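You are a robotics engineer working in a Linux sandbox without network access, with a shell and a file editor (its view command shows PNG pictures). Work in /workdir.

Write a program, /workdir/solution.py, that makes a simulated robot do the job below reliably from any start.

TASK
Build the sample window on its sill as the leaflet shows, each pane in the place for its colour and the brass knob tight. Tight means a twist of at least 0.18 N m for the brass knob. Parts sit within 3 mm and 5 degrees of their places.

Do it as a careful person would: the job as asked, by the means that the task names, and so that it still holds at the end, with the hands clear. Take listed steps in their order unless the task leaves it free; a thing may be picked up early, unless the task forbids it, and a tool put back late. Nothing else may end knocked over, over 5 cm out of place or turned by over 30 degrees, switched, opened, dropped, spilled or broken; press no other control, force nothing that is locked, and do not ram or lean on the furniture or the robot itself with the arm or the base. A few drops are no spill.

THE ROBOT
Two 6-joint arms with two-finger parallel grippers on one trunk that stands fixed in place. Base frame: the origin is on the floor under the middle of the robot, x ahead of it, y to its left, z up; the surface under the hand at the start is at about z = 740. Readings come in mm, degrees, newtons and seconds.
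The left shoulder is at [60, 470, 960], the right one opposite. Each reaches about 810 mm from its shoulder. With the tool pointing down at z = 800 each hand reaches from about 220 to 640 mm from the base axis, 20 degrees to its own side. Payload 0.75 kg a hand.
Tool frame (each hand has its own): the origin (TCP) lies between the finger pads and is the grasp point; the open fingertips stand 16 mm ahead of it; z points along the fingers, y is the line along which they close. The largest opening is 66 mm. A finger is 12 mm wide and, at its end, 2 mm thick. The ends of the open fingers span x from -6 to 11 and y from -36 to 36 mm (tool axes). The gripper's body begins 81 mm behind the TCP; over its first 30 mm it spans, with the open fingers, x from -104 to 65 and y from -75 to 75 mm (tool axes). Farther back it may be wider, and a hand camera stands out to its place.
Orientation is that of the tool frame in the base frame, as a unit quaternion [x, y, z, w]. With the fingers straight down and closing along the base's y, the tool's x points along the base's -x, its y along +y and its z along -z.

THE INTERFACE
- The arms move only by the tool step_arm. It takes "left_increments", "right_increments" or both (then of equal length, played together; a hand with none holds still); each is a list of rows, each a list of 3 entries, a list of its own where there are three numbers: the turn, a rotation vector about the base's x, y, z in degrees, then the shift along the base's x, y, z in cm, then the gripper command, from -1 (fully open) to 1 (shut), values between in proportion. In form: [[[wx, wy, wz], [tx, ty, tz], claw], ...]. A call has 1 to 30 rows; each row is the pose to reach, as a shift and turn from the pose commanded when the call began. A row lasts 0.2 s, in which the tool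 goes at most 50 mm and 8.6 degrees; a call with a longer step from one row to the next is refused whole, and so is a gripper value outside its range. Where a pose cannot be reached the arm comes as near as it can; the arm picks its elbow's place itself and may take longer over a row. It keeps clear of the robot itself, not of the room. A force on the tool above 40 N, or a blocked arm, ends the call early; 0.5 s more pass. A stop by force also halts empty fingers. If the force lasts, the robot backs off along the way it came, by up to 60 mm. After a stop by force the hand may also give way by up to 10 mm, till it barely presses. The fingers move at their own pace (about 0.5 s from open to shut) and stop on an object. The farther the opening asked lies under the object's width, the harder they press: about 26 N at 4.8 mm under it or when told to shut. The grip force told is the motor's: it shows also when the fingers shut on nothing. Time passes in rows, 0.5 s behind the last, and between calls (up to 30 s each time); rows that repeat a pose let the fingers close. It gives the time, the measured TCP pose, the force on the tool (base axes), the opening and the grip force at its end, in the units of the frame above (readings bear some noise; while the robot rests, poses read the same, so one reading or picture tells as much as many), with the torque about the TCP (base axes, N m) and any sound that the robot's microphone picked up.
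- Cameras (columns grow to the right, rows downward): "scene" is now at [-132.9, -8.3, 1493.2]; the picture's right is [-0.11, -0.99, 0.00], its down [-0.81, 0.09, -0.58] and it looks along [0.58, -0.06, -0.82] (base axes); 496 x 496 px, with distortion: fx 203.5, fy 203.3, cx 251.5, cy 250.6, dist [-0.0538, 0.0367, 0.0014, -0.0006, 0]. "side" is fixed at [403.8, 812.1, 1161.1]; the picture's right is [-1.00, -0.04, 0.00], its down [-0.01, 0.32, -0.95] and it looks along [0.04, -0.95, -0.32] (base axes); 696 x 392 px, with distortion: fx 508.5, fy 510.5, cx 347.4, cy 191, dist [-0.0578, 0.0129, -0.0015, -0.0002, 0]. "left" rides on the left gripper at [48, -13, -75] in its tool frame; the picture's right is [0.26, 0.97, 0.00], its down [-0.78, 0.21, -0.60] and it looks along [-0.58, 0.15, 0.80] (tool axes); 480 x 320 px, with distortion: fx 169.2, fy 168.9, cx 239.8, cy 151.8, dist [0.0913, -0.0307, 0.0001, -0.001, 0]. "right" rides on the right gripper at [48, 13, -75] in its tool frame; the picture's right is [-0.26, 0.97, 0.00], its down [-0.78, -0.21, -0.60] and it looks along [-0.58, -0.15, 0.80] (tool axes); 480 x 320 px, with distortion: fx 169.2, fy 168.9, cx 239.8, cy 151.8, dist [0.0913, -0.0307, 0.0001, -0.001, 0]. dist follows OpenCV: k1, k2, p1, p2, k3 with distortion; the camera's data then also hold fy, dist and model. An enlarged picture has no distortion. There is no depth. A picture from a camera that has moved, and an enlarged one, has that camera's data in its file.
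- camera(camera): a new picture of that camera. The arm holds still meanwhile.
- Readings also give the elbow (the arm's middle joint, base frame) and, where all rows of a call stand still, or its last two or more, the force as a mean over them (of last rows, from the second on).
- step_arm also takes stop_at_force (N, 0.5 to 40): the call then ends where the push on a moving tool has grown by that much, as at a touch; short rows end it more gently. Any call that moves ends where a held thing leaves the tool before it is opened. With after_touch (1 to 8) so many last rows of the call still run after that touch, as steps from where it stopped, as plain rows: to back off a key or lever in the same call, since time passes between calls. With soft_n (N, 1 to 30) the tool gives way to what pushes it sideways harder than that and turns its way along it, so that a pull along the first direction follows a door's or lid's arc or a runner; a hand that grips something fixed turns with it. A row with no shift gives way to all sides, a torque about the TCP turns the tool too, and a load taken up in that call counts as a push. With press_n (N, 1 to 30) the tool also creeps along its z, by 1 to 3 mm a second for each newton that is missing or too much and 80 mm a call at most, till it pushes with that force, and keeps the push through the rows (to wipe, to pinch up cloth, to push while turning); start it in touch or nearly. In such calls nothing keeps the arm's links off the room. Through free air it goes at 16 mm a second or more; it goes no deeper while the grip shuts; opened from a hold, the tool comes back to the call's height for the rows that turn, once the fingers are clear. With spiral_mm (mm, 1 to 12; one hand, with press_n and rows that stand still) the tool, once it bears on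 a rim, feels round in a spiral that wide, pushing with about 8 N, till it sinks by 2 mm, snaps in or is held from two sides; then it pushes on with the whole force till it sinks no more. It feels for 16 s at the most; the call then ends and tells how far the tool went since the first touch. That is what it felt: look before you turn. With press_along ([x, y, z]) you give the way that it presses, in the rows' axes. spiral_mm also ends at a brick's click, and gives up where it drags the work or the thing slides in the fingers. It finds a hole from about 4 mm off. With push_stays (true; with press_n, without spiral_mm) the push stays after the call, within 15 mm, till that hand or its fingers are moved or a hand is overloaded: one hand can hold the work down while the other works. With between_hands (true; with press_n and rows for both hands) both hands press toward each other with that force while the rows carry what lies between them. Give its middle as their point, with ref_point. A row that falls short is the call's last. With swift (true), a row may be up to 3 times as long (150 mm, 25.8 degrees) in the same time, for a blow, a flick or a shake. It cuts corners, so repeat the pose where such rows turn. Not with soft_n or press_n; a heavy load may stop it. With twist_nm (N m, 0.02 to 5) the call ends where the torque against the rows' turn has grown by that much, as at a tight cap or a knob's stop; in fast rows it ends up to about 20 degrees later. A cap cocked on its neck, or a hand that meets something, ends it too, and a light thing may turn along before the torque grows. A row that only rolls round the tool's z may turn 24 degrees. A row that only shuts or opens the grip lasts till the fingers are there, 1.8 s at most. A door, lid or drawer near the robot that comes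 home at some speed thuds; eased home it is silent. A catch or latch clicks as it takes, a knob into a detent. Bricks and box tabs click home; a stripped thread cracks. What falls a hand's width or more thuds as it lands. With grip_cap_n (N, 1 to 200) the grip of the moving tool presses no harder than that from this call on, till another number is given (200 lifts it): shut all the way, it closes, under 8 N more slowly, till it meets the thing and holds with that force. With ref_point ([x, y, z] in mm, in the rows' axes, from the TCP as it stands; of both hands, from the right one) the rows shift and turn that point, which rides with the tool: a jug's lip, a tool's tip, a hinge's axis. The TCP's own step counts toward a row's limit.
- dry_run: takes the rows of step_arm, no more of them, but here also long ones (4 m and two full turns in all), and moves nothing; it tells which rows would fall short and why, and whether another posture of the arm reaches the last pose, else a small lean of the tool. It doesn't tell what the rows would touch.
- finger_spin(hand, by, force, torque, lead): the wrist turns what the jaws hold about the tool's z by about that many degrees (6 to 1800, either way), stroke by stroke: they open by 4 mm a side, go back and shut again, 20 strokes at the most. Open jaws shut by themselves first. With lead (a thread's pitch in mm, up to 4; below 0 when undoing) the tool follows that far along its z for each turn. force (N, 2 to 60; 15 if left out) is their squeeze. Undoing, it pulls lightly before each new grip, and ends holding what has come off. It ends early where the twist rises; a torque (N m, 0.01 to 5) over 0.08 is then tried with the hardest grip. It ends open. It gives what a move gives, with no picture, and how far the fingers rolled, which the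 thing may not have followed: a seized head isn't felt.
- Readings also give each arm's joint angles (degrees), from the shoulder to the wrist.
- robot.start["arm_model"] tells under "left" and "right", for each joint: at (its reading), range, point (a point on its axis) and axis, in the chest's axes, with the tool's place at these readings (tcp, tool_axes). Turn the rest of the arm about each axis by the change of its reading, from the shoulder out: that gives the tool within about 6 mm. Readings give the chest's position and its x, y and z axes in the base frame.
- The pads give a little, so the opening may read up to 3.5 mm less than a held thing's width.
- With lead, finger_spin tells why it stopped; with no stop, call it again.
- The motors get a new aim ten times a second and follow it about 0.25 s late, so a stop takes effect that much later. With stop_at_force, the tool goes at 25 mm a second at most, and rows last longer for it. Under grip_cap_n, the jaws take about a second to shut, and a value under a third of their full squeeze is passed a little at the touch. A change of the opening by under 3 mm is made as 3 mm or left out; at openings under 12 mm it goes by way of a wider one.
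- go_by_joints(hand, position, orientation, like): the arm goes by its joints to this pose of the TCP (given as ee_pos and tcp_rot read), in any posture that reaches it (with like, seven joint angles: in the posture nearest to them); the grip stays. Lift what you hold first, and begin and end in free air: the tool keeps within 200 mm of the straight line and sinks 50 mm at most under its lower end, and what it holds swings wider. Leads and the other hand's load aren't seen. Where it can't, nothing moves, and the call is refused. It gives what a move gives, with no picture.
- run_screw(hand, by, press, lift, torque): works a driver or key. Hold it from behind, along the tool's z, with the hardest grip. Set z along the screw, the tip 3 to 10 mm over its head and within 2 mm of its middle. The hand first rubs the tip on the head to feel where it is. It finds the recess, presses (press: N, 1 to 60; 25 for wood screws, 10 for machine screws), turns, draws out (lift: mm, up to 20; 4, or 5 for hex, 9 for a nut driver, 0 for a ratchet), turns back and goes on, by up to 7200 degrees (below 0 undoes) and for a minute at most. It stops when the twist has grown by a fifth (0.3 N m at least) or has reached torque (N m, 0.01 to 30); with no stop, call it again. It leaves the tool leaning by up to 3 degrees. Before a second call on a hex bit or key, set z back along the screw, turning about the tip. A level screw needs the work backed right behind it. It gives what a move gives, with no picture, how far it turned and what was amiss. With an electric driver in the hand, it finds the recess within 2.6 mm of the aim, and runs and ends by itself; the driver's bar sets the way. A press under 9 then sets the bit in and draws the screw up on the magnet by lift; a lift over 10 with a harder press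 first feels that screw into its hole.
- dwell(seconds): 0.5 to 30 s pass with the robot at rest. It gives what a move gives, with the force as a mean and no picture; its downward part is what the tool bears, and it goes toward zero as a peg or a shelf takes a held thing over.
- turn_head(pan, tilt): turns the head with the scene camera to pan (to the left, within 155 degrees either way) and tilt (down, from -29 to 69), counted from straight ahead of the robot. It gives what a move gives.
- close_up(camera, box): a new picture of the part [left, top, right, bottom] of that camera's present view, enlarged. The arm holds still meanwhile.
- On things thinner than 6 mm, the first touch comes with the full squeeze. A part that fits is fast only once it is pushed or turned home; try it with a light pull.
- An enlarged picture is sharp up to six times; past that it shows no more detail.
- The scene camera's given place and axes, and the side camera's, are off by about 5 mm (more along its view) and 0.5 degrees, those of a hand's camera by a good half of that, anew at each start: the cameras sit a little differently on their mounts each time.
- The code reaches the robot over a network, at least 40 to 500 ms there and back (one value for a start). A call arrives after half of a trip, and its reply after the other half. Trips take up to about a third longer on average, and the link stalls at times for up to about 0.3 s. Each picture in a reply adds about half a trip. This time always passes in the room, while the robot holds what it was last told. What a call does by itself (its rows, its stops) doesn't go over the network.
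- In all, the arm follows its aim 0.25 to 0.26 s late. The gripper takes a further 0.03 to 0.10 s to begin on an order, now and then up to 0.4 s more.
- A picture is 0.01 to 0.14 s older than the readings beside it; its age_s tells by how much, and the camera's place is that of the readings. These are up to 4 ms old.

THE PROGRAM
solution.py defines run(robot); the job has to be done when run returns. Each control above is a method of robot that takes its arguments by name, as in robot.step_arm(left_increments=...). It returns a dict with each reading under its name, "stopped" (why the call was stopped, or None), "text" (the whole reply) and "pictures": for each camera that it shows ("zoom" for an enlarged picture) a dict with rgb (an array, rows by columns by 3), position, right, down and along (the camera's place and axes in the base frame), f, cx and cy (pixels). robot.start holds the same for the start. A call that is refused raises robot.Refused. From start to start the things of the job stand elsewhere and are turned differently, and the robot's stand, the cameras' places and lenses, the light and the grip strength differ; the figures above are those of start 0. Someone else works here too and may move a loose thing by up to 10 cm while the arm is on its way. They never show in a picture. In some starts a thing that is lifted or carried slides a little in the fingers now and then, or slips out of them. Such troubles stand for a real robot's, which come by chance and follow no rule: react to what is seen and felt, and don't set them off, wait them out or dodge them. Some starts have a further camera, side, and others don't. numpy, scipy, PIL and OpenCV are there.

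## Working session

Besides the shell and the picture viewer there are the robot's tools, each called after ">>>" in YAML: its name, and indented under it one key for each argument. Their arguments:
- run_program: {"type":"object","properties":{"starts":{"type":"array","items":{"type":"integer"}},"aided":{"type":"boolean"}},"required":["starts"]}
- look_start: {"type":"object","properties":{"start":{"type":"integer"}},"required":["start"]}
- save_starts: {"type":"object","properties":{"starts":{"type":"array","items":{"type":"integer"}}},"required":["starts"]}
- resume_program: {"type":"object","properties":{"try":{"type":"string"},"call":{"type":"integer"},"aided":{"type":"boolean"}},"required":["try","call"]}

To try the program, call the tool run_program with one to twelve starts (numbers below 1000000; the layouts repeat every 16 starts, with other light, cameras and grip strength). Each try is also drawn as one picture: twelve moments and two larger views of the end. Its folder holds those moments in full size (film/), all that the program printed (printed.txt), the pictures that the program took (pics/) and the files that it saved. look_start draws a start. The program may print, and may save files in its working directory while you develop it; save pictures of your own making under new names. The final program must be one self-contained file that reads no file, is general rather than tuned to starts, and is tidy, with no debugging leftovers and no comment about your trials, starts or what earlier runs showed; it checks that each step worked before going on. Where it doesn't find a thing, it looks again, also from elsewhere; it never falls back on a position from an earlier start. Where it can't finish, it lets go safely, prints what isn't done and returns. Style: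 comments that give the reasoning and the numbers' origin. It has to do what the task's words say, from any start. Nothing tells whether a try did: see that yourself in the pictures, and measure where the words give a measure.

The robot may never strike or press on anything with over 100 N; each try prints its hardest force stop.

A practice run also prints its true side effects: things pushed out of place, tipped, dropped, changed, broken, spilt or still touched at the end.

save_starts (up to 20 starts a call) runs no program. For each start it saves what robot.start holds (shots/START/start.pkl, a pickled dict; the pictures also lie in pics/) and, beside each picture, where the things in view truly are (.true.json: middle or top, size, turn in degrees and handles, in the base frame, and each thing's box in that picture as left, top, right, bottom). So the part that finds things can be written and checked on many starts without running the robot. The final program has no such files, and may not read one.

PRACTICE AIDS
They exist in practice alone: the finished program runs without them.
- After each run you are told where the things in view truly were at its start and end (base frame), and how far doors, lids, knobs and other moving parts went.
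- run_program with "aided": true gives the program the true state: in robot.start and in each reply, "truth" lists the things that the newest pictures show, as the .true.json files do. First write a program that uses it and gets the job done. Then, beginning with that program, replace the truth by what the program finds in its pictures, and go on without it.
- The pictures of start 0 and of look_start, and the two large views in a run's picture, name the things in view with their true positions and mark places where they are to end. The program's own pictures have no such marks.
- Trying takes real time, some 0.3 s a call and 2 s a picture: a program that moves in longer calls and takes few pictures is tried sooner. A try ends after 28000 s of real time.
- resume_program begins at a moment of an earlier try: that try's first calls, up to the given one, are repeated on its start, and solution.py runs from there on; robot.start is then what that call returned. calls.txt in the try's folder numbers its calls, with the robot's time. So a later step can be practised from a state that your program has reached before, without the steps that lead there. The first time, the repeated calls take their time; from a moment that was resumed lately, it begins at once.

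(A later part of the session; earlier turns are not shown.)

```bash
cd /workdir; cat src/h_job.py
```

```text
# ---------------------------------------------------------------- the job

LOOSE = ('rail', *BARS, 'knob')
TIGHT = .18     # N m, from the task
SLIPPING = .11  # over a knob that runs freely, pads that slip on it read 0.16 N m or more, give or take 0.05
PRESS = 6       # aimed this far under a pane's face, the soft arm bears on it with 5 to 15 N
# Hand poses from which its camera sees what the deck or the window hides from the head; between
# them they turn each joint far enough to measure its zero.
LOOKOUTS = {hand: [pointing((x, y * side, 1010), heading * DEG * side, tilt * DEG) @ turn('z', roll * DEG * side)
                   for x, y, heading, tilt, roll in ((450, 330, -50, 10, 0), (270, 250, -90, 0, 0),
                                                     (330, 330, 15, 0, 0), (500, 150, -60, 15, 90),
                                                     (500, 50, 15, 60, -150))]
            for hand, side in SIDES.items()}
SLID = spread((8, 8, .2), (.2, .2, 6))  # how far a thing on the table may be off after a touch


class Job:
    """Takes the leaflet's steps, looking before and after each."""

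    def __init__(self, robot):
        self.robot, self.rig = robot, Rig(robot)
        self.world = self.rig.world
        self.planner, self.finder = Planner(self.world), Finder(self.world)
        self.seats, self.origins = {}, {}  # of the parts put in, and of the blocks that were drawn near
        self.hunches = {}                  # per part: (carrier, pose on it) where it may be if it gets lost
        self.tight = False

    # ------------------------------------------------------------ getting about and looking

    def go(self, hand, *poses):
        """Goes to the first of these poses to which there is a free way."""
        corners = next(filter(None, (self.planner.path(hand, pose) for pose in poses)), None)
        if corners is None:
            raise Setback(f'the {hand} arm has no free way')
        self.rig.travel(hand, corners)

    def park(self, hand):
        if norm(gap(self.world.pose(hand), PARKED[hand])[:3]) > 40:
            self.go(hand, PARKED[hand])

    def withdraw(self, hand):
        """Draws an empty hand back, or a held part up out of its guides, as far as the reach allows."""
        world, pose, name = self.world, self.world.pose(hand), self.world.held(hand)
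        ways = [backed(pose, distance) for distance in range(BACK, 0, -5)]
        if name:
            boxes, room = part_boxes(name).at(world.pose(name)), self.planner.room()
            free = next((h for h in range(0, 200, 5) if boxes.at(frame((0, 0, h))).clearance(room) > 2), 0)
            ways = [raised(pose, height) for height in range(max(BACK, free + 10), 0, -5)]
        way = next((way for way in ways if joint_room(world.readings_for(hand, way)) > 0), None)
        if way is not None:
            self.rig.slide(hand, way, 4 if name else 6)

    def tiles(self):
        """Three close-ups of the head that together show the table."""
        return self.rig.shots(*[('scene', [(x, y + dy, z) for x, z in ((200, TABLE), (740, TABLE), (680, 950))
                                           for dy in (-220, 220)]) for y in (380, 0, -380)])

    def wake(self):
        """Lifts both arms, parks them out of the head's view, and finds the table and all on it."""
        rig, world = self.rig, self.world
        for hand in SIDES:
            low = 1090 - world.pose(hand)[2, 3]
            rig.play(hand, [rig.aim[hand] - np.eye(6)[1] * np.clip(low / 400, 0, 20 * DEG)])
        for hand in SIDES:
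            rig.jump(hand, PARKED[hand])
        rig.read(self.robot.turn_head(pan=0, tilt=48))
        world.scene_camera = camera_pose(self.robot.camera(camera='scene')['pictures']['scene'])
        pictures = self.tiles() + [rig.shoot('scene')]
        self.finder.table(pictures)
        self.finder.find(sorted(OBSTACLES), pictures)
        self.finder.find(('sill', *LOADS, *LOOSE), pictures[:3])
        for hand in SIDES:
            looks = [rig.shots((hand,)), *self.lookouts(hand)]
            self.finder.lock_on(hand, looks)
            for pictures in looks:
                self.finder.find(self.missing(), pictures)
        if self.missing():
            raise Setback(f'the {self.missing()[0]} is not to be found')

    def missing(self):
        return [name for name in PARTS if name not in self.world.carrier and name not in OBSTACLES]

    def lookouts(self, hand):
        """Takes a hand from lookout to lookout, and gives the pictures of each."""
        self.park(OTHER[hand])
        for pose in LOOKOUTS[hand]:
            if self.planner.path(hand, pose):
                self.go(hand, pose)
                yield self.rig.shots((hand,), (hand, (450, 0, TABLE), 150))

    def survey(self):
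        """Checks the places of all that stands on the table, and looks for missing parts, also with the hands."""
        near = self.rig.shots(*[(hand,) for hand in SIDES])
        for hand in SIDES:
            self.park(hand)
        pictures = self.tiles()
        for name in self.world.load_of(None):
            if name in self.world.fallen:
                self.recover(name, pictures + near)
            elif name not in OBSTACLES:
                self.finder.stayed(name, pictures)
        for name in self.missing():
            self.retrace(name, near)
        for name in self.missing():
            self.recover(name, pictures + near)
        for hand in SIDES:
            looks = self.lookouts(hand)
            while self.missing() and not self.world.held(hand) and (more := next(looks, None)):
                self.world.absorb(more)
                for name in self.missing():
                    self.recover(name, pictures + more)

    def recover(self, name, pictures):
        """Looks for a lost or fallen thing by its colours, then tells from close-ups how it lies."""
        world = self.world
        if PARTS[name] not in FALLS:
            return self.finder.find([name], pictures)
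        poses = self.finder.lies(name, pictures)
        if poses:
            corners = apply(poses[0], corners_of(name))
            pictures = pictures + self.rig.shots(*[(camera, corners, 20) for camera in ('scene', *SIDES)])
        if self.finder.resettle(name, poses, pictures).share > .45:
            world.fallen.add(name)
            world.absorb(pictures)
        else:
            world.forget(name)

    def retrace(self, name, pictures):
        """Looks whether a lost part is in the slot that it came from, or in the seat that it was going to."""
        world, hunches = self.world, self.hunches.pop(name, [])
        views = [('scene', apply(world.pose(carrier) @ pose, corners_of(name)), 20) for carrier, pose in hunches]
        pictures = pictures + self.rig.shots(*views)
        guesses = [(*hunch, spread((7, .7, 4), (1, 7, 1))) for hunch in hunches]
        count, share, _ = self.finder.reconsider(name, pictures, guesses)
        if count > 20 and share > .45:
            world.absorb(pictures)
        elif hunches:
            world.forget(name)

    def absorb(self, pictures, *suspects):
        """Fits the estimate to pictures, and gives the least share of edges matched among the suspects.

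        Each is (name, slack[, axes of the slack]); if it matches poorly, it is tried as shifted by that.
        """
        world = self.world
        before = world.snapshot()
        seen = world.absorb(pictures)
        for name, *slack in suspects:
            count, share, _ = seen[name]
            if count and share < .7:
                after = world.snapshot()
                world.restore(before)
                world.loosen(name, *slack)
                loose, again = world.snapshot(), world.absorb(pictures)
                points, better, _ = again[name]
                if better > share + .12 and points > count / 2:
                    print('   SHIFTED', name, '%.2f %.2f' % (share, better), gap(after['relative'][name], world.relative[name]) / spread(1, 1))  # dbg
                    before, seen = loose, again
                else:
                    world.restore(after)
        return min(seen[name].share for name, *_ in suspects)

    def watch(self, hand, name, points=None):
        """Pictures of a part by the head and a hand; close on some points if they are given."""
        whole = apply(self.world.pose(name), corners_of(name))
        return self.rig.shots(('scene', whole, 30), (hand,), (hand, whole if points is None else points, 20))

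    def holds(self, hand, name, held):
        """Of a part's pose in the hand and its spins, those that fit the opening best."""
        poses = [held] + (spins(name, held) if name in self.world.fallen else [])
        girths = np.array([np.ptp(corners_of(name) @ unit(np.round(4 * pose[1, :3]))) for pose in poses])
        misses = np.abs(girths - GIVE - self.world.opening[hand])
        return [pose for pose, miss in zip(poses, misses) if miss < min(misses.min() + 1, 3)]

    def follow(self, hand, pictures, slip, *others):
        """Refits the pose of a held part, which may have slid and turned between the pads.

        After a lift or a carry (slip of 1 or more) it is also tried well lower, and on its other sides.
        """
        world, name = self.world, self.world.held(hand)
        held, pads, slack = world.relative[name], frame((0, 0, PAD)), spread((5, .3, 5), (.5, 7, .5))
        world.loosen(name, spread(slip, slip), inv(held) @ pads)
        if slip >= 1:
            down, holds = -world.pose(hand)[2, :3] * (1, 0, 1), self.holds(hand, name, held)
            guesses = [pose for pose in holds if pose is not held]
            if guesses and holds[0] is not held:
                world.forget(name)
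            else:
                guesses += [frame(depth * down) @ held for depth in (5, 15, 25, 35)]
            self.finder.reconsider(name, pictures, [(hand, pose, slack, inv(pose) @ pads) for pose in guesses])
        share = self.absorb(pictures, (name, slack, inv(world.relative[name]) @ pads), *others)
        if norm(gap(held, world.relative[name])[3:]) > 20 * DEG:
            raise Setback(f'the {name} lies otherwise in the fingers')
        return share

    # ------------------------------------------------------------ taking, passing and laying down

    def clasp(self, hand, name, grip):
        """Comes to a part, makes sure that it is still there, and shuts the fingers on it."""
        rig, world = self.rig, self.world
        self.put_away(hand)
        rig.grip(hand, grip.width + 2 * LEEWAY, 3)
        near, far = (backed(world.pose(name) @ grip.pose, distance) for distance in (BACK, 2 * BACK))
        self.planner.tried.append((hand, backed(near, -BACK)))
        # For a deep grip the fingers flank the part even at the near pose, and may find no way there.
        roomy = self.planner.clear(hand, far, FULL_OPENING, self.planner.room(), 15, 15)
        self.go(hand, near, far if roomy else near)
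        # (distance, tolerance) after each look; it lines up before it comes nearer.
        for stages in ((BACK, 3), (22, 3)), ((0, 1.5),):
            flanks = apply(world.pose(name) @ grip.pose, [(0, y, PAD) for y in pm(grip.width)])
            pictures, carrier = self.watch(hand, name, flanks), world.carrier[name]
            if carrier in SIDES:
                there = self.follow(carrier, pictures, .2) > SEEN
            elif carrier:
                there = self.absorb(pictures, (carrier, SLID), (name, spread((4, 1, .3), 1))) > SEEN
            else:
                there = self.finder.stayed(name, pictures)
            if not there:
                if carrier not in (None, *SIDES) and len(self.planner.tried) > 2:
                    self.hunches[name] = [(carrier, world.relative[name])]
                    world.forget(name)
                raise Setback(f'the {name} is not where it was')
            for back, tolerance in stages:
                rig.reach(hand, backed(world.pose(name) @ grip.pose, back), [(0, 0, PAD)], tolerance)
        rig.grip(hand, 0, 6)
        print('   width', world.opening[hand], rig.reply[hand + '_gripper_force'], 'off', gap(world.pose(name) @ grip.pose, world.pose(hand)) / spread(1, 1))  # dbg

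    def take(self, hand, name, grip):
        """Clasps a part. The pads centre and square it; along them it keeps the place that it had."""
        world, giver = self.world, self.world.carrier[name]
        self.clasp(hand, name, grip)
        tool = grip.like.pose @ nudge(gap(grip.pose, inv(world.pose(name)) @ world.pose(hand)) * (1, 0, 1, 0, 1, 0))
        if not self.holds(hand, name, inv(tool)):
            raise Setback(f'the {name} is not between the fingers')
        if giver not in SIDES:
            self.hunches[name] = [(giver, world.relative[name])] if giver else []
        slack = spread((1.2, .3, 1.2), (.3, 1.8, .3)) if grip.width == grip.like.width else spread((4, .6, 2.5), 3)
        world.put(name, hand, inv(tool), slack, tool @ frame((0, 0, PAD)))
        if giver in SIDES:
            self.release(giver)
            self.park(giver)
        else:
            self.withdraw(hand)
        self.follow(hand, self.watch(hand, name), 1)
        if giver not in SIDES and norm(gap(tool, inv(world.relative[name]))[:3]) > 6:
            self.withdraw(hand)  # it has slid, and may still be in its slot

    def release(self, hand):
        self.rig.grip(hand, self.world.opening[hand] + 2 * LET_GO + 1, 4)
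        self.withdraw(hand)

    def hand_over(self, giver, name, pose, grip):
        """Holds a part at a pose in the air, where the other hand takes it."""
        self.go(giver, pose @ inv(self.world.relative[name]))
        self.follow(giver, self.watch(giver, name), 1)
        self.take(OTHER[giver], name, grip)

    def lay_down(self, hand, name, pose):
        """Lowers a held part to a pose on the table, and lets go once it bears."""
        rig, world = self.rig, self.world
        self.go(hand, raised(pose, BACK) @ inv(world.relative[name]))
        for height, tolerance, slip in ((12, 4, 1), (2, 2, .5)):
            self.follow(hand, self.watch(hand, name), slip)
            held = world.relative[name]
            rig.reach(hand, raised(pose, height) @ inv(held), [held[:3, 3]], tolerance, 4)
        rig.slide(hand, raised(pose, -1.5) @ inv(world.relative[name]), 1.5, False)
        level, lie = frame(pose[:3, 3]), frame(axes=pose[:3, :3])
        off = gap(level, world.pose(name) @ inv(lie))
        print('   laid', off / spread(1, 1))  # dbg
        self.finder.stand(name, level @ nudge(off * (1, 1, 0, 0, 0, 1)) @ lie)
        self.release(hand)
        self.absorb(self.watch(hand, name), (name, SLID))

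    def put_away(self, hand):
        """Lays what a hand holds on a free spot."""
        name = self.world.held(hand)
        if name is None:
            return
        while not (route := self.planner.rest(name, self.planner.room())):
            if not self.loosen_up(name):
                raise Setback(f'there is no spot to lay the {name} on')
< truncated lines 282-396 >
...mouths = apply(raised(world.pose('sill') @ seat.relative, seat.entry), seat.leading)
            pictures = rig.shots(('scene', apply(world.pose('sill'), corners_of('sill'))), ('scene', mouths, 50),
                                 (hand,), (hand, mouths, 25))
            share = self.follow(hand, pictures, slip, ('sill', SLID / 2))
            print('      seen %.2f' % share, off().ravel(), 'tilt', gap(world.pose('sill') @ seat.relative, world.pose(name))[3:] / DEG, 'hand', gap(inv(held), inv(world.relative[name])) / spread(1, 1), rig.reply[hand + '_contact_force'])  # dbg
            if share < SEEN:
                raise Setback(f'the {name} or the sill is not where it should be')

        def sink(height, step):
            """Lowers the part in its guides; where it catches, lifts it a little and lines it up anew."""
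            for _ in range(6):
                rig.slide(hand, tool(height), step, False)
                look(.5)
                reached = off()[:, 2].max() + seat.entry
                if reached < height + 4.5:  # the soft arm alone stops up to 3.5 mm short
                    return
                print('   CAUGHT', reached)  # dbg
                for _ in range(2):
                    rig.slide(hand, tool(reached + 4), 3, False)
                    look(.5)
            raise Setback(f'the {name} sticks in its guides')

        held = world.relative[name]  # dbg
        self.go(hand, seat.hover @ inv(world.relative[name]))
        look(1.5)
        self.seats[name] = seat
        self.hunches.setdefault(name, []).append(('sill', seat.relative))
        fall = self.planner.fall(hand, name, seat)
        self.planner.tried.append((hand, tool(0)))
        rig.slide(hand, tool(seat.entry + NEAR))
        print('   q', world.joints[hand] / DEG, 'fall', fall)  # dbg
        # Two swoops well over the mouth learn the arm's lag and are looked at. Low ones follow until
        # one lands within the play; then the part dips in, and the pictures tell whether it has.
        trim, swoops = np.zeros(6), 0
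        for _ in range(6):
            for k in range(10):
                height = 6 if swoops < 2 else 1.5
                swoops += 1
                tips = apply(world.relative[name], seat.leading)
                trim += rig.swoop(hand, tool(seat.entry + height), trim, tips) / min(swoops, 6)
                print('     swoop', off().ravel())  # dbg
                if height > 2:
                    look()
                elif (np.abs(off()[:, :2]) < seat.play * (1 + k / 8)).all() and off()[:, 2].max() < 2.8:
                    break
            rig.dip(hand, off()[:, 2].mean() + seat.bite + 1)
            look(.5)
            if off()[:, 2].max() > -seat.bite:
                rig.dip(hand, 3)
                look(.5)
            if off()[:, 2].max() < -seat.bite:
                break
            print('   MISSED')  # dbg
            rig.slide(hand, tool(seat.entry + 12), 4)
            look(1)
        else:
            raise Setback(f'the {name} does not go in')
        for height in seat.stops:
            if height > fall + 4:
                sink(height, 1.5)
        sink(fall - 1, 3)
        print('   let go at', off()[:, 2] + seat.entry)  # dbg
        world.put(name, 'sill', seat.relative, spread((.7, .7, 2), .7))
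        self.release(hand)
        self.absorb(self.watch(hand, name), (name, spread((1, 1, 5 + fall / 2), (1, 5, 1))))
        print('   left', gap(seat.relative, world.relative[name]) / spread(1, 1))  # dbg
        if not self.home(name):
            raise Setback(f'the {name} has not gone home')

    def home(self, name):
        """Whether a part is in its seat within the task's 3 mm and 5 degrees."""
        if name not in self.seats or self.world.carrier.get(name) != 'sill':
            return False
        off = gap(self.seats[name].relative, self.world.relative[name])
        return norm(off[:3]) < 3 and norm(off[3:5 if name == 'knob' else 6]) < 5 * DEG  # the knob is round

    def fit(self, names, x, z):
        """Takes the handiest of these like parts to its place in the window."""
        world = self.world
        if any(self.home(n) and self.seats[n].relative[0, 3] == x for n in names):
            return
        names = [n for n in names if not self.home(n) and n in world.carrier]
        if not names:
            raise Setback('the part is not to be found')
        if world.carrier[names[0]] in LOADS:
            self.draw_near(world.carrier[names[0]])  # while there is still a part to pull it by
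        for _ in range(16):
            names = [n for n in names if world.carrier[n] in SIDES] or names
            routes = {n: r for n in names if (r := self.planner.route(n, seats_for(world.pose('sill'), n, x, z)))}
            if not routes:
                if not any(self.loosen_up(n) for n in names):
                    raise Setback(f'the {names[0]} is out of reach')
                continue
            name = min(routes, key=lambda n: routes[n][0])
            _, hand, grip, (act, *how) = routes[name]
            print(name, desc(hand, grip, world.pose(name)), act, 'cost %.1f' % routes[name][0])  # dbg
            self.park(OTHER[hand])
            if world.carrier[name] != hand:
                self.take(hand, name, grip)
            if act == 'seat':
                return self.seat(hand, name, how[0])
            (self.hand_over if act == 'pass' else self.lay_down)(hand, name, *how)
        raise Setback(f'the {names[0]} finds no grip that serves')

    def loosen_up(self, name):
        """Does something that may bring a part within reach. False if nothing is left to try."""
        carrier = self.world.carrier[name]
        if carrier in LOADS and self.draw_near(carrier):
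            return True
        if name in OPACITY and carrier is None and self.drag(name):
            return True
        self.planner.dare += 2
        return self.planner.dare <= 4

    def fetch(self, name, *lane):
        """Brings a loose part to the front if the built window would cut it off, or if it lies in a block's lane."""
        world = self.world
        if name not in world.carrier:
            raise Setback(f'the {name} is not to be found')
        while not self.planner.starts(name, self.planner.room(name)) and self.loosen_up(name):
            pass
        seats = [s for names, x, z in STEPS if name in names for s in seats_for(world.pose('sill'), name, x, z)]
        route = self.planner.fetch(name, seats, *lane)
        if route:
            _, hand, grip, (_, pose) = route
            print('fetch', name, desc(hand, grip, world.pose(name)), pose[:2, 3])  # dbg
            self.park(OTHER[hand])
            if world.carrier[name] != hand:
                self.take(hand, name, grip)
            self.lay_down(hand, name, pose)

    def tighten(self):
        """Screws the knob down in strokes, till the pads slip on it with more than the task's twist.

        The joints' friction shows in the twist, by an amount that depends on the posture; so each
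        leg of a stroke is held against the same leg of earlier strokes. The knob has facets, so the
        twist swings while the pads slip, and the knob keeps the peak: over 0.014 N m per newton of
        grip. Two legs pass a whole facet. Then the stroke ends, before the pads roll off the knob.
        """
        rig, world = self.rig, self.world

        def stud(height):
            return apply(world.pose('mullion'), (0, 0, RAIL_TOP + height))

        def height():
            return world.pose('knob')[2, 3] - stud(0)[2]

        def tool(heading, sink=0):
            return frame(stud(max(height(), 0) - sink)) @ turn('z', heading) @ grip.pose

        def arc(start, end, rows, sink=0):
            return [world.readings_for(hand, tool(h, sink)) for h in np.linspace(start, end, rows + 1)[1:]]

        def slipped(twists, usual):
            return len(twists) > 1 and np.mean(np.subtract(twists, usual[:len(twists)])[-2:]) > SLIPPING

        def stroke(sink=0, usual=None):
            """Turns to the end or till the pads slip, and swings back open. Gives each leg's twist."""
            aims, twists = rig.leads(hand, arc(first, last, 8 * legs, sink))[0], []
            for leg in range(legs):
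                if not rig.play(hand, aims[8 * leg:8 * leg + 8]):
                    raise Setback('the hand was stopped at the knob')
                twists.append(rig.twist(hand, stud(0)))
                if usual and slipped(twists, usual):
                    break
            rig.grip(hand, grip.width + 12, 3)
            rig.glide(hand, arc(first - len(twists) * span, first, 4 * len(twists)))
            return twists

        if world.carrier.get('knob') != 'sill':
            self.fit(*STEPS[-1])
        plan = self.planner.strokes(stud(0))
        if plan is None:
            raise Setback('the knob is out of reach on its stud')
        hand, grip, first, last = plan
        legs = max(2, round((first - last) / (24 * DEG)))
        span, middle = (first - last) / legs, (first + last) / 2
        print('strokes', desc(hand, grip, np.eye(4)), (first - last) / DEG)  # dbg
        self.planner.tried.append((hand, tool(middle)))
        self.park(OTHER[hand])
        rig.grip(hand, grip.width + 2 * LEEWAY, 3)
        self.go(hand, backed(tool(middle), BACK))
        if self.absorb(self.watch(hand, 'knob'), ('sill', SLID / 2), ('knob', spread(2, 1))) < SEEN:
            self.hunches['knob'] = [('sill', world.relative['knob'])]
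            world.forget('knob')
            raise Setback('the knob is not on its stud')
        for back in BACK, 22, 0:
            rig.reach(hand, backed(tool(middle), back), [(0, 0, PAD)], 3)
        rig.glide(hand, arc(middle, first, 4 * legs))
        idle = np.array([stroke() for _ in range(3)])
        free, turns, slips = idle.T.tolist(), 0, []
        print('   idle', idle.mean(0))  # dbg
        # One slip could be noise; four with the knob seen down on the rail are not.
        while turns < 2 * THREAD and (len(slips) < 4 or max(slips) < TIGHT):
            self.absorb(rig.shots(('scene', stud(0), 160), (hand, stud(height() + 12), 30)), ('sill', SLID / 4))
            rig.reach(hand, tool(first), [(0, 0, PAD)], 1.2)
            rig.grip(hand, 0, 4)
            if abs(world.opening[hand] + GIVE - grip.width) > 3:
                raise Setback('the knob is not between the fingers')
            force = rig.reply[hand + '_gripper_force']  # dbg
            usual = [np.median(readings) for readings in free]
            twists = stroke(1.5 if turns < 1 else .3, usual)  # the thread catches under a light push
            turned = (len(twists) - slipped(twists, usual)) * span / (2 * np.pi)
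            turns += turned
            if height() > 2:
                for readings, twist in zip(free, twists):
                    readings.append(twist)
            elif slipped(twists, usual):
                slips.append(max(twists - idle.mean(0)[:len(twists)]))
            print('   stroke turns %.2f height %.1f grip %.0f' % (turns, height(), force), twists - idle.mean(0)[:len(twists)], len(slips))  # dbg
            world.relative['knob'] = raised(world.relative['knob'], -np.clip(turned, 0, max(height(), 0)))
            world.loosen('knob', spread((.2, .2, .4), .2))
            world.loosen('mullion', spread(.05, .1))
        rig.glide(hand, arc(first, middle, 4 * legs))
        self.withdraw(hand)
        world.absorb(self.watch(hand, 'knob'))
        print('   knob height', height(), 'twist', np.array(slips))  # dbg
        if len(slips) < 4 or max(slips) < TIGHT or height() > 1.5:
            raise Setback('the knob is not surely tight')
        self.seats['knob'].relative = raised(self.seats['knob'].relative, -THREAD)
        self.tight = True

    # ------------------------------------------------------------ the whole

    def back_off(self):
        """After a setback: frees empty fingers, and draws both hands away from what they were at."""
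        for hand in sorted(SIDES, key=lambda hand: bool(self.world.held(hand))):
            if not self.world.held(hand) and self.rig.claw[hand] == 1:
                self.rig.grip(hand, self.world.opening[hand] + 2 * LEEWAY)
            if norm(gap(self.world.pose(hand), PARKED[hand])[:3]) > 40:
                self.withdraw(hand)

    def attempt(self, step, *arguments):
        """Takes a step; after each setback, looks at all again and takes it anew."""
        for tries in range(8):
            try:
                if tries:
                    self.back_off()
                    if tries > 1 and self.world.carrier.get('knob') in SIDES:  # it may be held otherwise than it seems
                        self.put_away(self.world.carrier['knob'])
                        self.world.fallen.add('knob')
                    self.survey()
                step(*arguments)
                self.planner.dare, self.planner.tried = 0, []
                return
            # A part that is lost in mid-step gives a KeyError, a pose beyond all reach a ValueError.
            except (Setback, self.robot.Refused, KeyError, ValueError) as setback:
                if isinstance(setback, (KeyError, ValueError)): __import__('traceback').print_exc(file=__import__('sys').stdout)  # dbg
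                print(f'Setback: {setback}.')
                reason = setback
        raise Setback(reason)

    def steps(self):
        """(needed, step, its arguments); the job goes on after a step that only makes it easier."""
        yield True, self.wake
        for name in LOOSE:
            yield False, self.fetch, name
        for block in LOADS:
            yield False, self.draw_near, block
        for step in STEPS:
            yield True, self.fit, *step
        yield True, self.tighten

    def clear_up(self):
        """Lays down what is still held, puts the blocks back and takes the hands away."""
        steps = [(self.put_away, hand) for hand in SIDES] + [(self.push_back, block) for block in self.origins]
        for step in [(self.back_off,)] * (not self.tight) + steps + [(self.park, hand) for hand in SIDES]:
            with contextlib.suppress(Setback):
                self.attempt(*step)

    def undone(self):
        """Takes a last look at the window, and lists what is not as it should be."""
        world, names = self.world, sorted({name for names, _, _ in STEPS for name in names})
        amiss = set()
        if 'sill' in world.carrier:
            for name in world.load_of('sill'):
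                world.loosen(name, spread(.7, .7))
            views = [('scene', apply(world.pose('sill'), [(x, 0, 0), (x, 0, RAIL_TOP + 25)]), 20) for x in (-85, 0, 85)]
            amiss = {name for name, match in world.absorb(self.rig.shots(*views)).items() if match.share < SEEN}
        faults = [f'the {name} is not in its place' for name in names if not self.home(name) or name in amiss]
        return faults + ['the knob is not tight'] * (not self.tight)
```

```bash
cd /workdir; cat src/g_plan.py
```

```text
# ---------------------------------------------------------------- planning

PAD = 8       # the pads bear on a part this far ahead of the tool's origin
TIP = 16      # and the fingers end this far ahead of it
GIVE = .9     # the opening reads this much under the width of what the pads hold
LEEWAY = 8    # room between each open finger and the part as the hand comes
LET_GO = 4    # the same as it leaves
BACK = 45     # length of the straight way in and out, and of the lift off a support
SPLAY = 26    # opening of fingers whose tips bear on a flat pane
NEAR = 14     # fine moves begin this far off a guide or a block
# A part is first brought here from its guides' mouth: over the stud, which stands 30 over the
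# posts, and toward the robot, where the reach is easier.
HOVER = (0, -20, 38)
# The hands wait here, out of the head's view and over the tallest thing on the table.
PARKED = {hand: pointing((340, 450 * side, 1100), -55 * DEG * side, 30 * DEG) for hand, side in SIDES.items()}


class Grip:
    """A way to hold a part: the tool's pose in the part's frame, and the width between the pads.

    like: the grip that it amounts to, if the part is round or is turned square by the pads.
    """

    def __init__(self, pose, width, like=None):
        self.pose, self.width, self.like = pose, width, like or self


def grips_round(points, closings, step=10):
    """Grips at these points for each (heading of the closing line, width), from all round."""
    return [Grip(backed(frame(point) @ turn('z', heading + flip) @ turn('y', np.pi - lean), PAD), width)
            for point in points for heading, width in closings for flip in (0, np.pi)
            for lean in np.radians(np.arange(-180, 180, step))]


# The widths are the parts' own; the points lie along each part, where the pads have a full face.
POST_GRIPS = grips_round([(0, 0, z) for z in (35, 60, 85, 110, 132)], [(0, 24), (np.pi / 2, 26)])
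PANE_GRIPS = grips_round([(x, 0, z) for x in (-42, -21, 0, 21, 42) for z in (-28, 0, 28)
                          if z or abs(x) > 40], [(0, 5)])
KNOB_GRIPS = [Grip(backed(frame((0, 0, z)) @ turn('y', np.pi - lean * DEG), PAD), 27.4)
              for z in (16, 20, 10) for lean in range(-180, 180, 5) if (abs(lean) > 100) == (z == 10)]
TURNING_GRIPS = [g for g in KNOB_GRIPS if g.pose[2, 2] < -.45 and apply(g.pose, (0, 0, PAD))[2] < 18]


def side_grips(xs, width):
    """Grips across the height of a bar or rail, for when it has fallen on its side."""
    grips = grips_round([(x, 0, z) for x in xs for z in pm(4)], [(0, width)], 15)
    return [Grip(turn('x', np.pi / 2) @ g.pose, width) for g in grips]


GRIPS = {'stile': POST_GRIPS, 'mullion': POST_GRIPS, **{tint: PANE_GRIPS for tint in OPACITY},
         'bar': grips_round([(x, 0, z) for x in (-34, -17, 0, 17, 34) for z in (-6, 8)], [(0, 20)], 5)
         + side_grips((-34, 0, 34), 16),
         'rail': grips_round([(x, 0, z) for x in range(-100, 101, 20) for z in pm(4)], [(0, 28)])
         + side_grips((-60, 0, 60), 18),
         'knob': KNOB_GRIPS + [Grip(way @ g.pose, g.width, g) for g in KNOB_GRIPS for way in ROUND[1:]]}
# The sides on which the loose parts may be laid down, the right one first.
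RESTS = {'knob': turns('y', 0, 90, -90, 180), 'bar': turns('x', 0, 90, -90, 180), 'rail': turns('x', 0, 90, -90, 180)}
# Where a part may change hands: over the table's near edge, upright or turned any way.
MEETINGS = np.array([frame(place, axes) for place in ((330, 0, 1000), (400, 0, 1030), (310, 70, 1010), (310, -70, 1010))
                     for axes in [way[:3, :3] for way in ROUND] + list(Rotation.random(500, 0).as_matrix())])


def part_boxes(name):
    """Boxes round a part in its own frame."""
    if name == 'leaflet':
        return Boxes.of([(frame((0, -10, 122)) @ turn('x', -35 * DEG), box(pm(215), pm(12), pm(155), 'white'))])
    if name == 'level':  # its ends are seen poorly
        return Boxes.of([(np.eye(4), box(pm(260), pm(17), (0, 57), 'red'))])
    return Boxes.of((np.eye(4), s) for s in SHAPES[PARTS[name]])


def hopeless(hand, poses):
    """A quick test for tool poses that lie beyond a joint's end by more than the arm's errors."""
    return joint_room(inverse(hand, np.array(poses))).min() < -6 * DEG


def awkward(tool):
    """Whether the fingers point upward, or one of them is under the other."""
    return tool[2, 2] > .1 or abs(tool[2, 1]) > .8


class Seat:
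    """A place in the window: its pose, and how a part goes down into it.

    entry: height over the place at which the part meets its guides; leading: the points that
    meet them; play: how far off these may be; most_fall: greatest height from which the guides
    bring the part home by themselves; bite: how deep it has to be to be surely in them;
    stops: heights on the way down at which it is checked.
    """

    def __init__(self, sill, relative, entry, leading, play, most_fall=0, bite=3.5, stops=()):
        self.relative, self.pose, self.play = relative, sill @ relative, np.array(play)
        self.entry, self.leading, self.most_fall, self.bite = entry, np.array(leading, float), most_fall, bite
        self.hover, self.stops = frame(sill[:3, :3] @ HOVER) @ raised(self.pose, entry), (entry - 12, *stops)


# Heights over the sill's top, stacked from its groove's floor, 72 mm panes and the bar's web.
LOWER_PANE = 32
BAR = LOWER_PANE + 36 + 4.5
UPPER_PANE = BAR + 4.5 + 36
RAIL_TOP = POST + 18
THREAD = 6  # set on the stud, the knob rests this far over the rail: six turns of 1 mm
LEFT_BAY, RIGHT_BAY = -PITCH / 2, PITCH / 2
WINDOW = Boxes.of([(np.eye(4), box(pm(155), pm(25), (0, RAIL_TOP + 15), 'white'))])

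# The leaflet's steps 2 to 7: what goes where (x and z on the sill; x runs to the robot's right).
STEPS = [(('mullion',), 0, 0), (STILES, -PITCH, 0), (STILES, PITCH, 0),
         (('bronze',), RIGHT_BAY, LOWER_PANE), (('frosted',), LEFT_BAY, LOWER_PANE),
         (BARS, LEFT_BAY, BAR), (BARS, RIGHT_BAY, BAR),
         (('green',), RIGHT_BAY, UPPER_PANE), (('blue',), LEFT_BAY, UPPER_PANE),
         (('rail',), 0, POST + 9),
         (('knob',), 0, RAIL_TOP + THREAD)]


def place_of(name):
    """x and z on the sill of the first place that a part fits."""
    return next(place for names, *place in STEPS if name in names)


def seats_for(sill, name, x, z):
    """The seats at this place in the sill's frame, one for each way round that the part fits."""
    # The plays are the guides' clearances and, for the posts, some of their tenons' chamfer.
    kind, place = PARTS[name], frame((x, 0, z))
    both = place, place @ turn('z', np.pi)
    if kind in ('stile', 'mullion'):
        return [Seat(sill, p, TENON, [(0, 0, -TENON)], (.8, .8)) for p in ([both[x > 0]] if x else both)]
    if kind == 'knob':
        return [Seat(sill, place @ way, STUD - 18 - THREAD, [(0, 0, 0)], (.6, .6)) for way in ROUND]
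    if kind == 'rail':  # it meets the stud first, and the stiles' dowels 16 mm lower
        holes = [(k, 0, -9) for k in (-PITCH, 0, PITCH)]
        return [Seat(sill, p, STUD, holes, (.6, .6), stops=[DOWEL - 7]) for p in both]
    # A bar may be let go once its tongues are in the grooves; a pane has to be in by over half.
    half, guided, bite = (8, 8, 6) if kind == 'bar' else (36, 40, 3.5)
    entry = POST - z + half
    return [Seat(sill, p, entry, [(k, 0, -half) for k in pm(55)], (.8, .5), entry - guided, bite) for p in both]


class Planner:
    """Chooses grips, hand-overs, pushes and paths that are in reach and clear of all that is known."""
    BODY = {hand: Boxes.of((np.eye(4), s) for s in HAND_BODY + [LENS_BOX[hand]]) for hand in SIDES}
    DECK = Boxes.of([(np.eye(4), DECK)])
    LINKS = {k: Boxes.of([(np.eye(4), s)]) for k, s in ARM_LINKS.items()}

    def __init__(self, world):
        self.world, self.finger_boxes, self.usable = world, {}, {}
        self.dare = 0    # margins (mm, degrees) that are given up where nothing else goes
        self.tried = []  # (hand, tool pose) used in this step; after a setback others are preferred

    def fingers(self, opening):
        opening = round(min(opening, FULL_OPENING))
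        if opening not in self.finger_boxes:
            self.finger_boxes[opening] = Boxes.of(fingers(np.eye(4), opening, FINGER_BLOCKS))
        return self.finger_boxes[opening]

    def hand(self, hand, opening):
        return self.BODY[hand] + self.fingers(opening)

    def arm(self, hand, q, tip):
        """The arm's boxes at these readings; tip: the boxes that ride with the tool."""
        frames = self.world.bent_chain(hand, q)[0]
        return sum((link.at(frames[k]) for k, link in self.LINKS.items()), tip.at(frames[6]))

    def loaded(self, hand):
        """The hand as it is, with what it holds."""
        boxes, name = self.hand(hand, self.world.opening[hand]), self.world.held(hand)
        return boxes + part_boxes(name).at(self.world.relative[name]) if name else boxes

    def things(self, names):
        return sum((part_boxes(name).at(self.world.pose(name)) for name in names), Boxes.of([]))

    def room(self, *without):
        """Boxes of the furniture and of the parts that no hand holds."""
        names = [n for n, carrier in self.world.carrier.items() if n not in without and carrier not in SIDES]
        shift = np.subtract(self.world.brink, TABLE_TOP.corners.min(0)[:2] + 2) if self.world.brink else (0, 0)
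        return Boxes.of([(frame((*shift, 0)), TABLE_TOP)]) + self.DECK + self.things(names)

    def strain(self, hand, poses, easy=25):
        """A cost for coming within easy degrees of a joint's end at these tool poses; None beyond."""
        if hopeless(hand, poses):
            return None
        readings = [self.world.readings_for(hand, pose) for pose in poses]
        least = min(map(joint_room, readings)) / DEG
        if least < 4 - self.dare:
            return None
        # The robot refuses poses that, as read, bring the hand within some 15 mm of its deck.
        if any(self.BODY[hand].at(forward(hand, q)).clearance(self.DECK, 20) < 18 - self.dare for q in readings):
            return None
        return 1.5 * max(0, 1 - least / easy) ** 2

    def grudge(self, hand, tool):
        """A cost for a pose near one that has led to a setback in this step."""
        return sum(3 * np.exp(-norm(gap(pose, tool) / spread(30, 30)) ** 2) for its, pose in self.tried if its == hand)

    def clear(self, hand, pose, opening, room, body=6, tips=1.5):
        """Whether the hand is clear at a pose; the fingers may come closer than the rest."""
        if self.fingers(opening).at(pose).clearance(room, tips) < tips - self.dare:
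            return False
        forearm = self.LINKS[2].at(chain(hand, inverse(hand, pose))[2])
        return (self.BODY[hand].at(pose) + forearm).clearance(room, body) >= body

    def grips(self, name):
        """The part's grips at which it is clear of the gripper's body, for each hand."""
        kind = PARTS[name]
        if kind not in self.usable:
            boxes = part_boxes(name)
            self.usable[kind] = [(hand, g) for hand in SIDES for g in GRIPS[kind]
                                 if self.BODY[hand].at(g.pose).clearance(boxes, 5) >= 5]
        return self.usable[kind]

    def burden(self, name, grip, pose):
        """A cost for a part that hangs off to one side of the pads, a leaning tool and a shallow hold."""
        tool = pose @ grip.pose
        lever = apply(pose, middle_of(name)) - apply(tool, (0, 0, PAD))
        depth = apply(pose, corners_of(name))[:, 2].max() - apply(tool, (0, 0, TIP))[2]
        lean = np.arccos(np.clip(-tool[2, 2], -1, 1))
        return (norm(lever[:2]) / 35) ** 2 + (lean / (65 * DEG)) ** 2 + max(0, 35 - depth) / 70

    def pick_cost(self, name, hand, grip, pose, room):
        """Cost of taking (or laying down) a part at this pose with this grip; None if that cannot be."""
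        tool = pose @ grip.pose
        ways = [tool, backed(tool, BACK / 2), backed(tool, BACK), raised(tool, BACK / 2), raised(tool, BACK)]
        flat_pane = name in OPACITY and abs(pose[2, 1]) > .99  # there is no other way to take that
        if awkward(tool) and not flat_pane or hopeless(hand, ways):
            return None
        if not all(self.clear(hand, p, grip.width + 2 * LEEWAY, room) for p in ways):
            return None
        strain = self.strain(hand, ways[::2])
        return None if strain is None else strain + self.burden(name, grip, pose) + self.grudge(hand, tool)

    def place_cost(self, name, hand, grip, seat, room):
        """Cost of seating a part with this grip, and the height from which it is left to slide."""
        tool = seat.pose @ grip.pose
        if awkward(tool) or hopeless(hand, [seat.hover @ grip.pose, raised(tool, seat.entry + NEAR)]):
            return None
        opening, fall, most = grip.width + 2 * LET_GO, np.inf, seat.most_fall + 5 * self.dare * (name in OPACITY)
        heights = np.r_[np.arange(seat.entry + NEAR, most, -15), np.arange(most, 0, -2), 0]
        q = inverse(hand, raised(tool, heights[0]))
        bend = inv(self.world.bent_chain(hand, q)[0][6]) @ forward(hand, q)
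        for height in heights:
            pose = raised(tool, height)
            if (joint_room(inverse(hand, pose @ bend)) < (6 - self.dare) * DEG
                    or not self.clear(hand, pose, opening, room, 5)
                    or self.fingers(grip.width - 1).at(pose).clearance(room) < 2.5 - self.dare / 2):
                break
            fall = height
        if fall > most:
            return None
        ways = [backed(raised(tool, fall), d) for d in (0, BACK / 2, BACK)] + [seat.hover @ grip.pose]
        # Fine moves go astray near a stretched elbow or a straight wrist, so the entry needs more room.
        strains = self.strain(hand, ways), self.strain(hand, [raised(tool, seat.entry)], 45)
        if None in strains or not all(self.clear(hand, p, opening, room, 5) for p in ways):
            return None
        camera = inv(raised(tool, seat.entry) @ self.world.mount[hand])
        seen = apply(camera, apply(raised(seat.pose, seat.entry), seat.leading))
        hidden = np.mean((np.abs(seen[:, :2]) > seen[:, 2:] * (1.3, .85)).any(1))
        cost = strains[0] + 2 * strains[1] + 2 * self.burden(name, grip, seat.pose) + self.grudge(hand, tool)
        return cost + hidden + fall / 15, fall

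    def fall(self, hand, name, seat):
        """The height at which the part, as it is held now, has to be let go."""
        grip = Grip(inv(self.world.relative[name]), self.world.opening[hand] + GIVE)
        for self.dare in range(self.dare, 5, 2):
            found = self.place_cost(name, hand, grip, seat, self.room(name))
            if found:
                return found[1]
        raise Setback(f'the {name} cannot be seated as it is held')

    def picks(self, name, pose, room):
        """(cost, hand, grip) of the ways to take a part that lies at this pose, the best first."""
        for grips in self.grips(name), self.askew(name, pose, room):
            costs = [(cost + abs(g.width - g.like.width) / 8, hand, g) for hand, g in grips
< truncated lines 272-357 >
...de=np.eye(4)):
        """The cheapest route under limit on which the part is laid on a free spot and taken anew."""
        best, starts, places = None, self.above_table(name, side, starts), self.above_table(name, side, places)
        for tried, pose in enumerate(self.spots(name, room, side)):
            if not starts or not places or starts[0][0] + places[0][0] + 3 >= limit or best and tried > 150:
                break
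            puts = ((cost + more, hand, g) for cost, hand, g in starts[:15]
                    if (more := self.pick_cost(name, hand, g.like, pose, room)) is not None)
            gets = (cost + more for cost, hand, g, _, _ in places[:20] for spun in ROUND[::2 if name == 'knob' else 24]
                    if (more := self.pick_cost(name, hand, g, pose @ spun, room)) is not None)
            put = next(puts, None)
            cost = put[0] + next(gets, np.inf) + 3 if put else np.inf
            if cost < limit:
                limit, best = cost, (cost, *put[1:], ('rest', pose))
        return best

    def righting(self, starts, places, room):
        """A route that lays an upturned knob on its side, or else first moves it to where that goes; or None.

        Let go within 28 degrees of lying on its side, it settles there.
        """
        tipping = [(0, hand, g) for hand in SIDES for g in KNOB_GRIPS if .6 < g.pose[2, 2] < .85]
        for ways, side in itertools.product((starts, tipping), turns('y', 90, -90, 102, -102)):
            route = self.stopover('knob', ways, places, room, side=side)
            if route and ways is tipping:
                route = self.stopover('knob', starts, [(0, *route[1:3], None, None)], room, side=turn('y', np.pi))
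            if route:
                return route
        return None

    def rest(self, name, room):
        """A route on which a part is laid on a free spot, on whichever side goes; or None."""
        starts = self.starts(name, self.room(name))
        for side in RESTS.get(PARTS[name], turns('x', 90, -90) + turns('y', 90, -90)):
            ways = self.above_table(name, side, starts)[:15]
            poses = itertools.islice(self.spots(name, room, side), 300 if ways else 0)
            for pose, (cost, hand, grip) in itertools.product(poses, ways):
                if self.pick_cost(name, hand, grip.like, pose, room) is not None:
                    return cost, hand, grip, ('rest', pose)
        return None

    def starts(self, name, room):
        """The ways to take a part, or the grip in which it is held already."""
        holder = self.world.carrier[name]
        if holder not in SIDES:
            return self.picks(name, self.world.pose(name), room)
        return [(0, holder, Grip(inv(self.world.relative[name]), self.world.opening[holder] + GIVE))]

    def route(self, name, seats):
        """How a part gets to its seat: cost, first hand and grip, and what that hand then does.

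        A hand-over costs as much as a slide of 30 mm, a stop on the table half as much again.
        """
        room = self.room(name)
        starts = self.starts(name, room)
        places = self.places(name, seats, [(hand, g) for hand, g in self.grips(name) if g.like is g]) if starts else []
        direct = self.places(name, seats, [starts[0][1:]]) if self.world.carrier[name] in SIDES else places
        first = {(hand, g.like): (cost, g) for cost, hand, g in starts[::-1]}
        best = min(((first[hand, g][0] + cost, hand, first[hand, g][1], ('seat', seat, fall))
                    for cost, hand, g, seat, fall in direct if (hand, g) in first),
                   key=lambda r: r[0], default=(np.inf,))
        best = self.handover(name, starts, places, best[0]) or best
        if PARTS[name] in ('bar', 'rail', 'knob'):
            best = self.stopover(name, starts, places, room, best[0]) or best
        if name == 'knob' and len(best) == 1:
            return self.righting(starts, places, room)
        return best if len(best) > 1 else self.relay(name, starts, places) if places else None

    def fetch(self, name, seats, lane=Boxes.of([])):
        """A route to a free spot for a part that the built window would hide or cut off, else None.

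        lane: room that has to be cleared, and kept free, for a block.
        """
        room, sill, here = self.room(name), self.world.pose('sill'), self.world.pose(name)
        later = room + WINDOW.at(sill) + lane
        along, behind, _ = apply(inv(sill), here[:3, 3])
        amiss = behind > 0 and abs(along) < 200 or part_boxes(name).at(here).clearance(lane) < 10
        if self.world.carrier[name] not in SIDES and not amiss and self.picks(name, here, later):
            return None
        places = self.places(name, seats, [(hand, g) for hand, g in self.grips(name) if g.like is g])
        return self.stopover(name, self.starts(name, room), places, later) or self.rest(name, later)

    def pull(self, block, *without):
        """How to draw a block nearer if a part in it is out of reach: handle, hand, grip, shift and lane.

        The handle is its nearest part; pulled by that, the block follows like a trailer.
        """
        world, here = self.world, self.world.pose(block)
        load = sorted(world.load_of(block), key=lambda n: world.relative[n][1, 3])
        bare, rest = self.room(*PARTS), self.room(block, *load, *without)

        def easy(shift, most):
            picks = (self.picks(name, frame(shift) @ world.pose(name), bare) for name in load[::-1])
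            return all(p and p[0][0] < most for p in picks)

        if len(load) < 2 or easy(np.zeros(3), 2.5):
            return None
        boxes = sum((part_boxes(n).at(world.relative[n]) for n in load), part_boxes(block))
        handles = self.picks(load[0], world.pose(load[0]), self.room(load[0], *without))
        for most, length, angle in itertools.product((1.2, 2.3), range(20, 130, 10), (0, -15, 15, -30, 30)):
            shift = (here @ turn('z', angle * DEG))[:3, 1] * -length
            lane = boxes.at(frame(shift / 2) @ here) + boxes.at(frame(shift) @ here)
            if lane.at(frame((0, 0, 14))).clearance(rest, 8) >= 8 and easy(shift, most):
                for _, hand, grip in handles:
                    if self.pick_cost(load[0], hand, grip, frame(shift) @ world.pose(load[0]), rest) is not None:
                        return load[0], hand, grip, shift, lane
        return None

    def push(self, block, shift):
        """Hand and tool pose at which both open fingertips touch the side that faces away from shift."""
        here, half, room = self.world.pose(block), SHAPES[block][0].half, self.room(block)
        inward = max((here[:3, k] * sign for k in (0, 1) for sign in (1, -1)), key=lambda way: way @ shift)
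        tip = (here[:3, 3] - inward * (np.abs(inward @ here[:3, :3]) @ half + 3)) * (1, 1, 0) + (0, 0, TABLE + 11)
        options = []
        for hand, tilt, roll in itertools.product(SIDES, (5, 15, 25, 35, 45, 55), (0, np.pi)):
            tool = backed(pointing(tip, np.arctan2(inward[1], inward[0]), tilt * DEG) @ turn('z', roll), TIP)
            ends = [frame(-NEAR * unit(shift)) @ tool, frame(shift) @ tool]
            ways = [backed(end, d) for end in ends for d in (0, BACK)]
            strain = self.strain(hand, ways)
            if strain is not None and all(self.clear(hand, p, FULL_OPENING, room, 10) for p in ways):
                options.append((strain + tilt / 100, hand, tool))
        return min(options, key=lambda o: o[0])[1:] if options else None

    def track(self, name, seats):
        """Poses through which a fallen pane slides to where it juts over the table's right edge; or None.

        It is wider than the fingers open, so only there can it be taken. The track keeps 25 mm from
        other things where it can, and rather crosses loose parts than fixed ones.
        """
        world, here, room = self.world, self.world.pose(name), self.room(name)
        level = Rotation.align_vectors((0, 0, np.sign(here[2, 1])), here[:3, 1])[0].as_matrix()
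        flat = lying(name, frame(axes=level @ here[:3, :3]))
        front, edge = world.table.corners.min(0)[:2]
        places = [(x, y) for x in np.arange(front + 30, 700, 15) for y in np.arange(edge + 30, 450, 15)]
        places = np.array([here[:2, 3]] + places)
        prism, costs = Boxes.of([(flat, box(pm(55.5), pm(60), pm(36), 'white'))]), 1 + (places[:, 0] < 250)
        loose = [n for n in world.load_of(None) if PARTS[n] in RESTS]
        for names, weight in (set(world.load_of(None)) - {name, *loose}, 1), (loose, .15):
            things = self.things(names)
            gaps = np.array([prism.at(frame((*place, TABLE))).clearance(things, 25) for place in places])
            costs = costs + weight * (((25 - gaps) / 10) ** 2 + 30 * (gaps < 1))
        steps = KDTree(places).sparse_distance_matrix(KDTree(places), 22, output_type='coo_matrix')
        totals, before = csgraph.dijkstra(steps.multiply(costs), indices=0, return_predecessors=True)
        # Its middle stays 14 mm or more on the table, and it juts 4 mm farther than the fingers need.
        ends, brinks = [], np.flatnonzero((places[:, 1] == places[1, 1]) & (places[:, 0] < 500) & (totals < np.inf))
        for k, inset, yaw in itertools.product(brinks[::2], (22, 14), range(-60, 91, 30)):
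            end = frame((places[k, 0], edge + inset, TABLE)) @ turn('z', yaw * DEG) @ flat
            if picks := self.picks(name, frame((0, 4, 0)) @ end, room):
                ends.append((totals[k] / 100 + abs(yaw) / 15 + 3 / len(picks) - inset / 8, k, yaw, end, picks))
        targets = self.places(name, seats, [(hand, g) for hand, g in self.grips(name)])
        for _, k, yaw, end, picks in sorted(ends, key=lambda e: e[0]):
            if self.handover(name, picks, targets):
                track = [places[k]]
                while (k := before[k]) > 0:
                    track.append(places[k])
                track = [frame((*place, TABLE)) @ flat for place in [places[0]] + track[:0:-1]]
                return track + [between(track[-1], end, share) for share in np.linspace(0, 1, 3 + abs(yaw) // 10)[1:]]
        return None

    def press(self, name, track):
        """Hand and tool poses with which fingertips that bear on a pane draw it farthest along its track."""
        here, room, found = self.world.pose(name), self.room(name), []
        top = here[:3, 1] * np.sign(here[2, 1])
        # They bear on the side that stays on the table; on a leaning pane low down, and not for long.
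        aside = unit(top * (1, 1, 0)) * 18 if top[2] < .99 else np.array([0, 10, 0])
        tip = here[:3, 3] + aside + (0, 0, (2.5 - top @ aside) / top[2])
        moves = [pose @ inv(track[0]) for pose in track[:4 if tip[2] > TABLE + 8 else 16]]
        for hand, tilt, way, roll in itertools.product(SIDES, (0, 15, 30, 45), range(0, 360, 30), (0, np.pi)):
            corner = tip + (0, 0, 5 * np.sin(tilt * DEG))  # a tip is 10 mm wide
            tool = backed(pointing(corner, way * DEG, tilt * DEG) @ turn('z', roll), TIP)
            tools, worst = [], 0
            for pose in (move @ tool for move in moves):
                strain = self.strain(hand, [pose, raised(pose, BACK)], 35)
                if strain is None or not all(self.clear(hand, raised(pose, h), SPLAY, room, 10) for h in (0, BACK)):
                    break
                tools, worst = tools + [pose], max(worst, strain)
            if len(tools) > 1:
                found.append((len(tools) / len(moves) - worst / 3 - tilt / 150 - self.grudge(hand, tool), hand, tools))
        return max(found, key=lambda f: f[0])[1:] if found else None

    def strokes(self, knob):
        """The best way to turn the knob on its stud: hand, grip, first and last heading; or None.

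        The stud is mostly out of reach from straight above, so the leaning tool swings round it.
        It comes and goes at the middle of its swing, where the arm is stretched least.
        """
        room, found = self.room('knob'), []
        for hand, grip in itertools.product(SIDES, TURNING_GRIPS):
            run, last = [], None
            for heading in np.radians(np.arange(360, -365, -5)):
                tool = frame(knob) @ turn('z', heading) @ grip.pose
                q = inverse(hand, tool)
                fine = (joint_room(q) > 8 * DEG and q[2] > 36 * DEG  # a straighter elbow follows poorly
                        and self.clear(hand, tool, grip.width + 2 * LEEWAY, room, 6, 3))
                if not fine or run and np.abs(q - last).max() > 20 * DEG:
                    if len(run) > 4:
                        middle = frame(knob) @ turn('z', np.mean(run)) @ grip.pose
                        strain = self.strain(hand, [backed(raised(middle, THREAD), BACK)])
                        if strain is not None:
                            worth = (run[0] - run[-1]) / (20 * DEG) - strain - self.grudge(hand, middle)
                            found.append((worth, hand, grip, run[0], run[-1]))
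                    run = []
                if fine:
                    run, last = run + [heading], q
        return max(found, key=lambda s: s[0])[1:] if found else None

    def path(self, hand, target):
        """Joint readings through which the hand gets to a pose with its load, or None."""
        world, other = self.world, OTHER[hand]
        start, goal, tip = world.joints[hand], world.readings_for(hand, target), self.loaded(hand)
        if joint_room(goal) < 0:
            return None
        room = self.room() + self.DECK.at(frame((8, 0, 8))) + self.arm(other, world.joints[other], self.loaded(other))
        ends = [(world.pose(hand)[:3, 3], self.arm(hand, start, tip).clearance(room)),
                (target[:3, 3], self.arm(hand, goal, tip).clearance(room))]

        def free(a, b):
            # Soft joints stray up to 15 mm on the way; near an end, its own room must do.
            for q in np.linspace(a, b, int(np.abs(b - a).max() / (1.5 * DEG)) + 3)[1:]:
                place = forward(hand, q)[:3, 3]
                needed = min(18, *(clear - 1 + max(0, norm(place - end) - 20) / 6 for end, clear in ends))
                if self.arm(hand, q, tip).clearance(room, needed) < needed:
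                    return False
            return True

        def aside(q, scale):
            pose = forward(hand, q)
            shift = scale * (world.rng.normal(size=3) * 50 + (-20, 20 * SIDES[hand], 70))
            return inverse(hand, frame(shift) @ backed(pose, scale * world.rng.uniform(0, 60)))

        if free(start, goal):
            return [goal]
        for scale in np.linspace(.3, 2.5, 120):
            a, b = aside(start, scale), aside(goal, scale)
            if min(joint_room(a), joint_room(b)) > 3 * DEG and free(start, a) and free(goal, b) and free(a, b):
                return [b, goal] if free(start, b) else [a, goal] if free(a, goal) else [a, b, goal]
        return None
```

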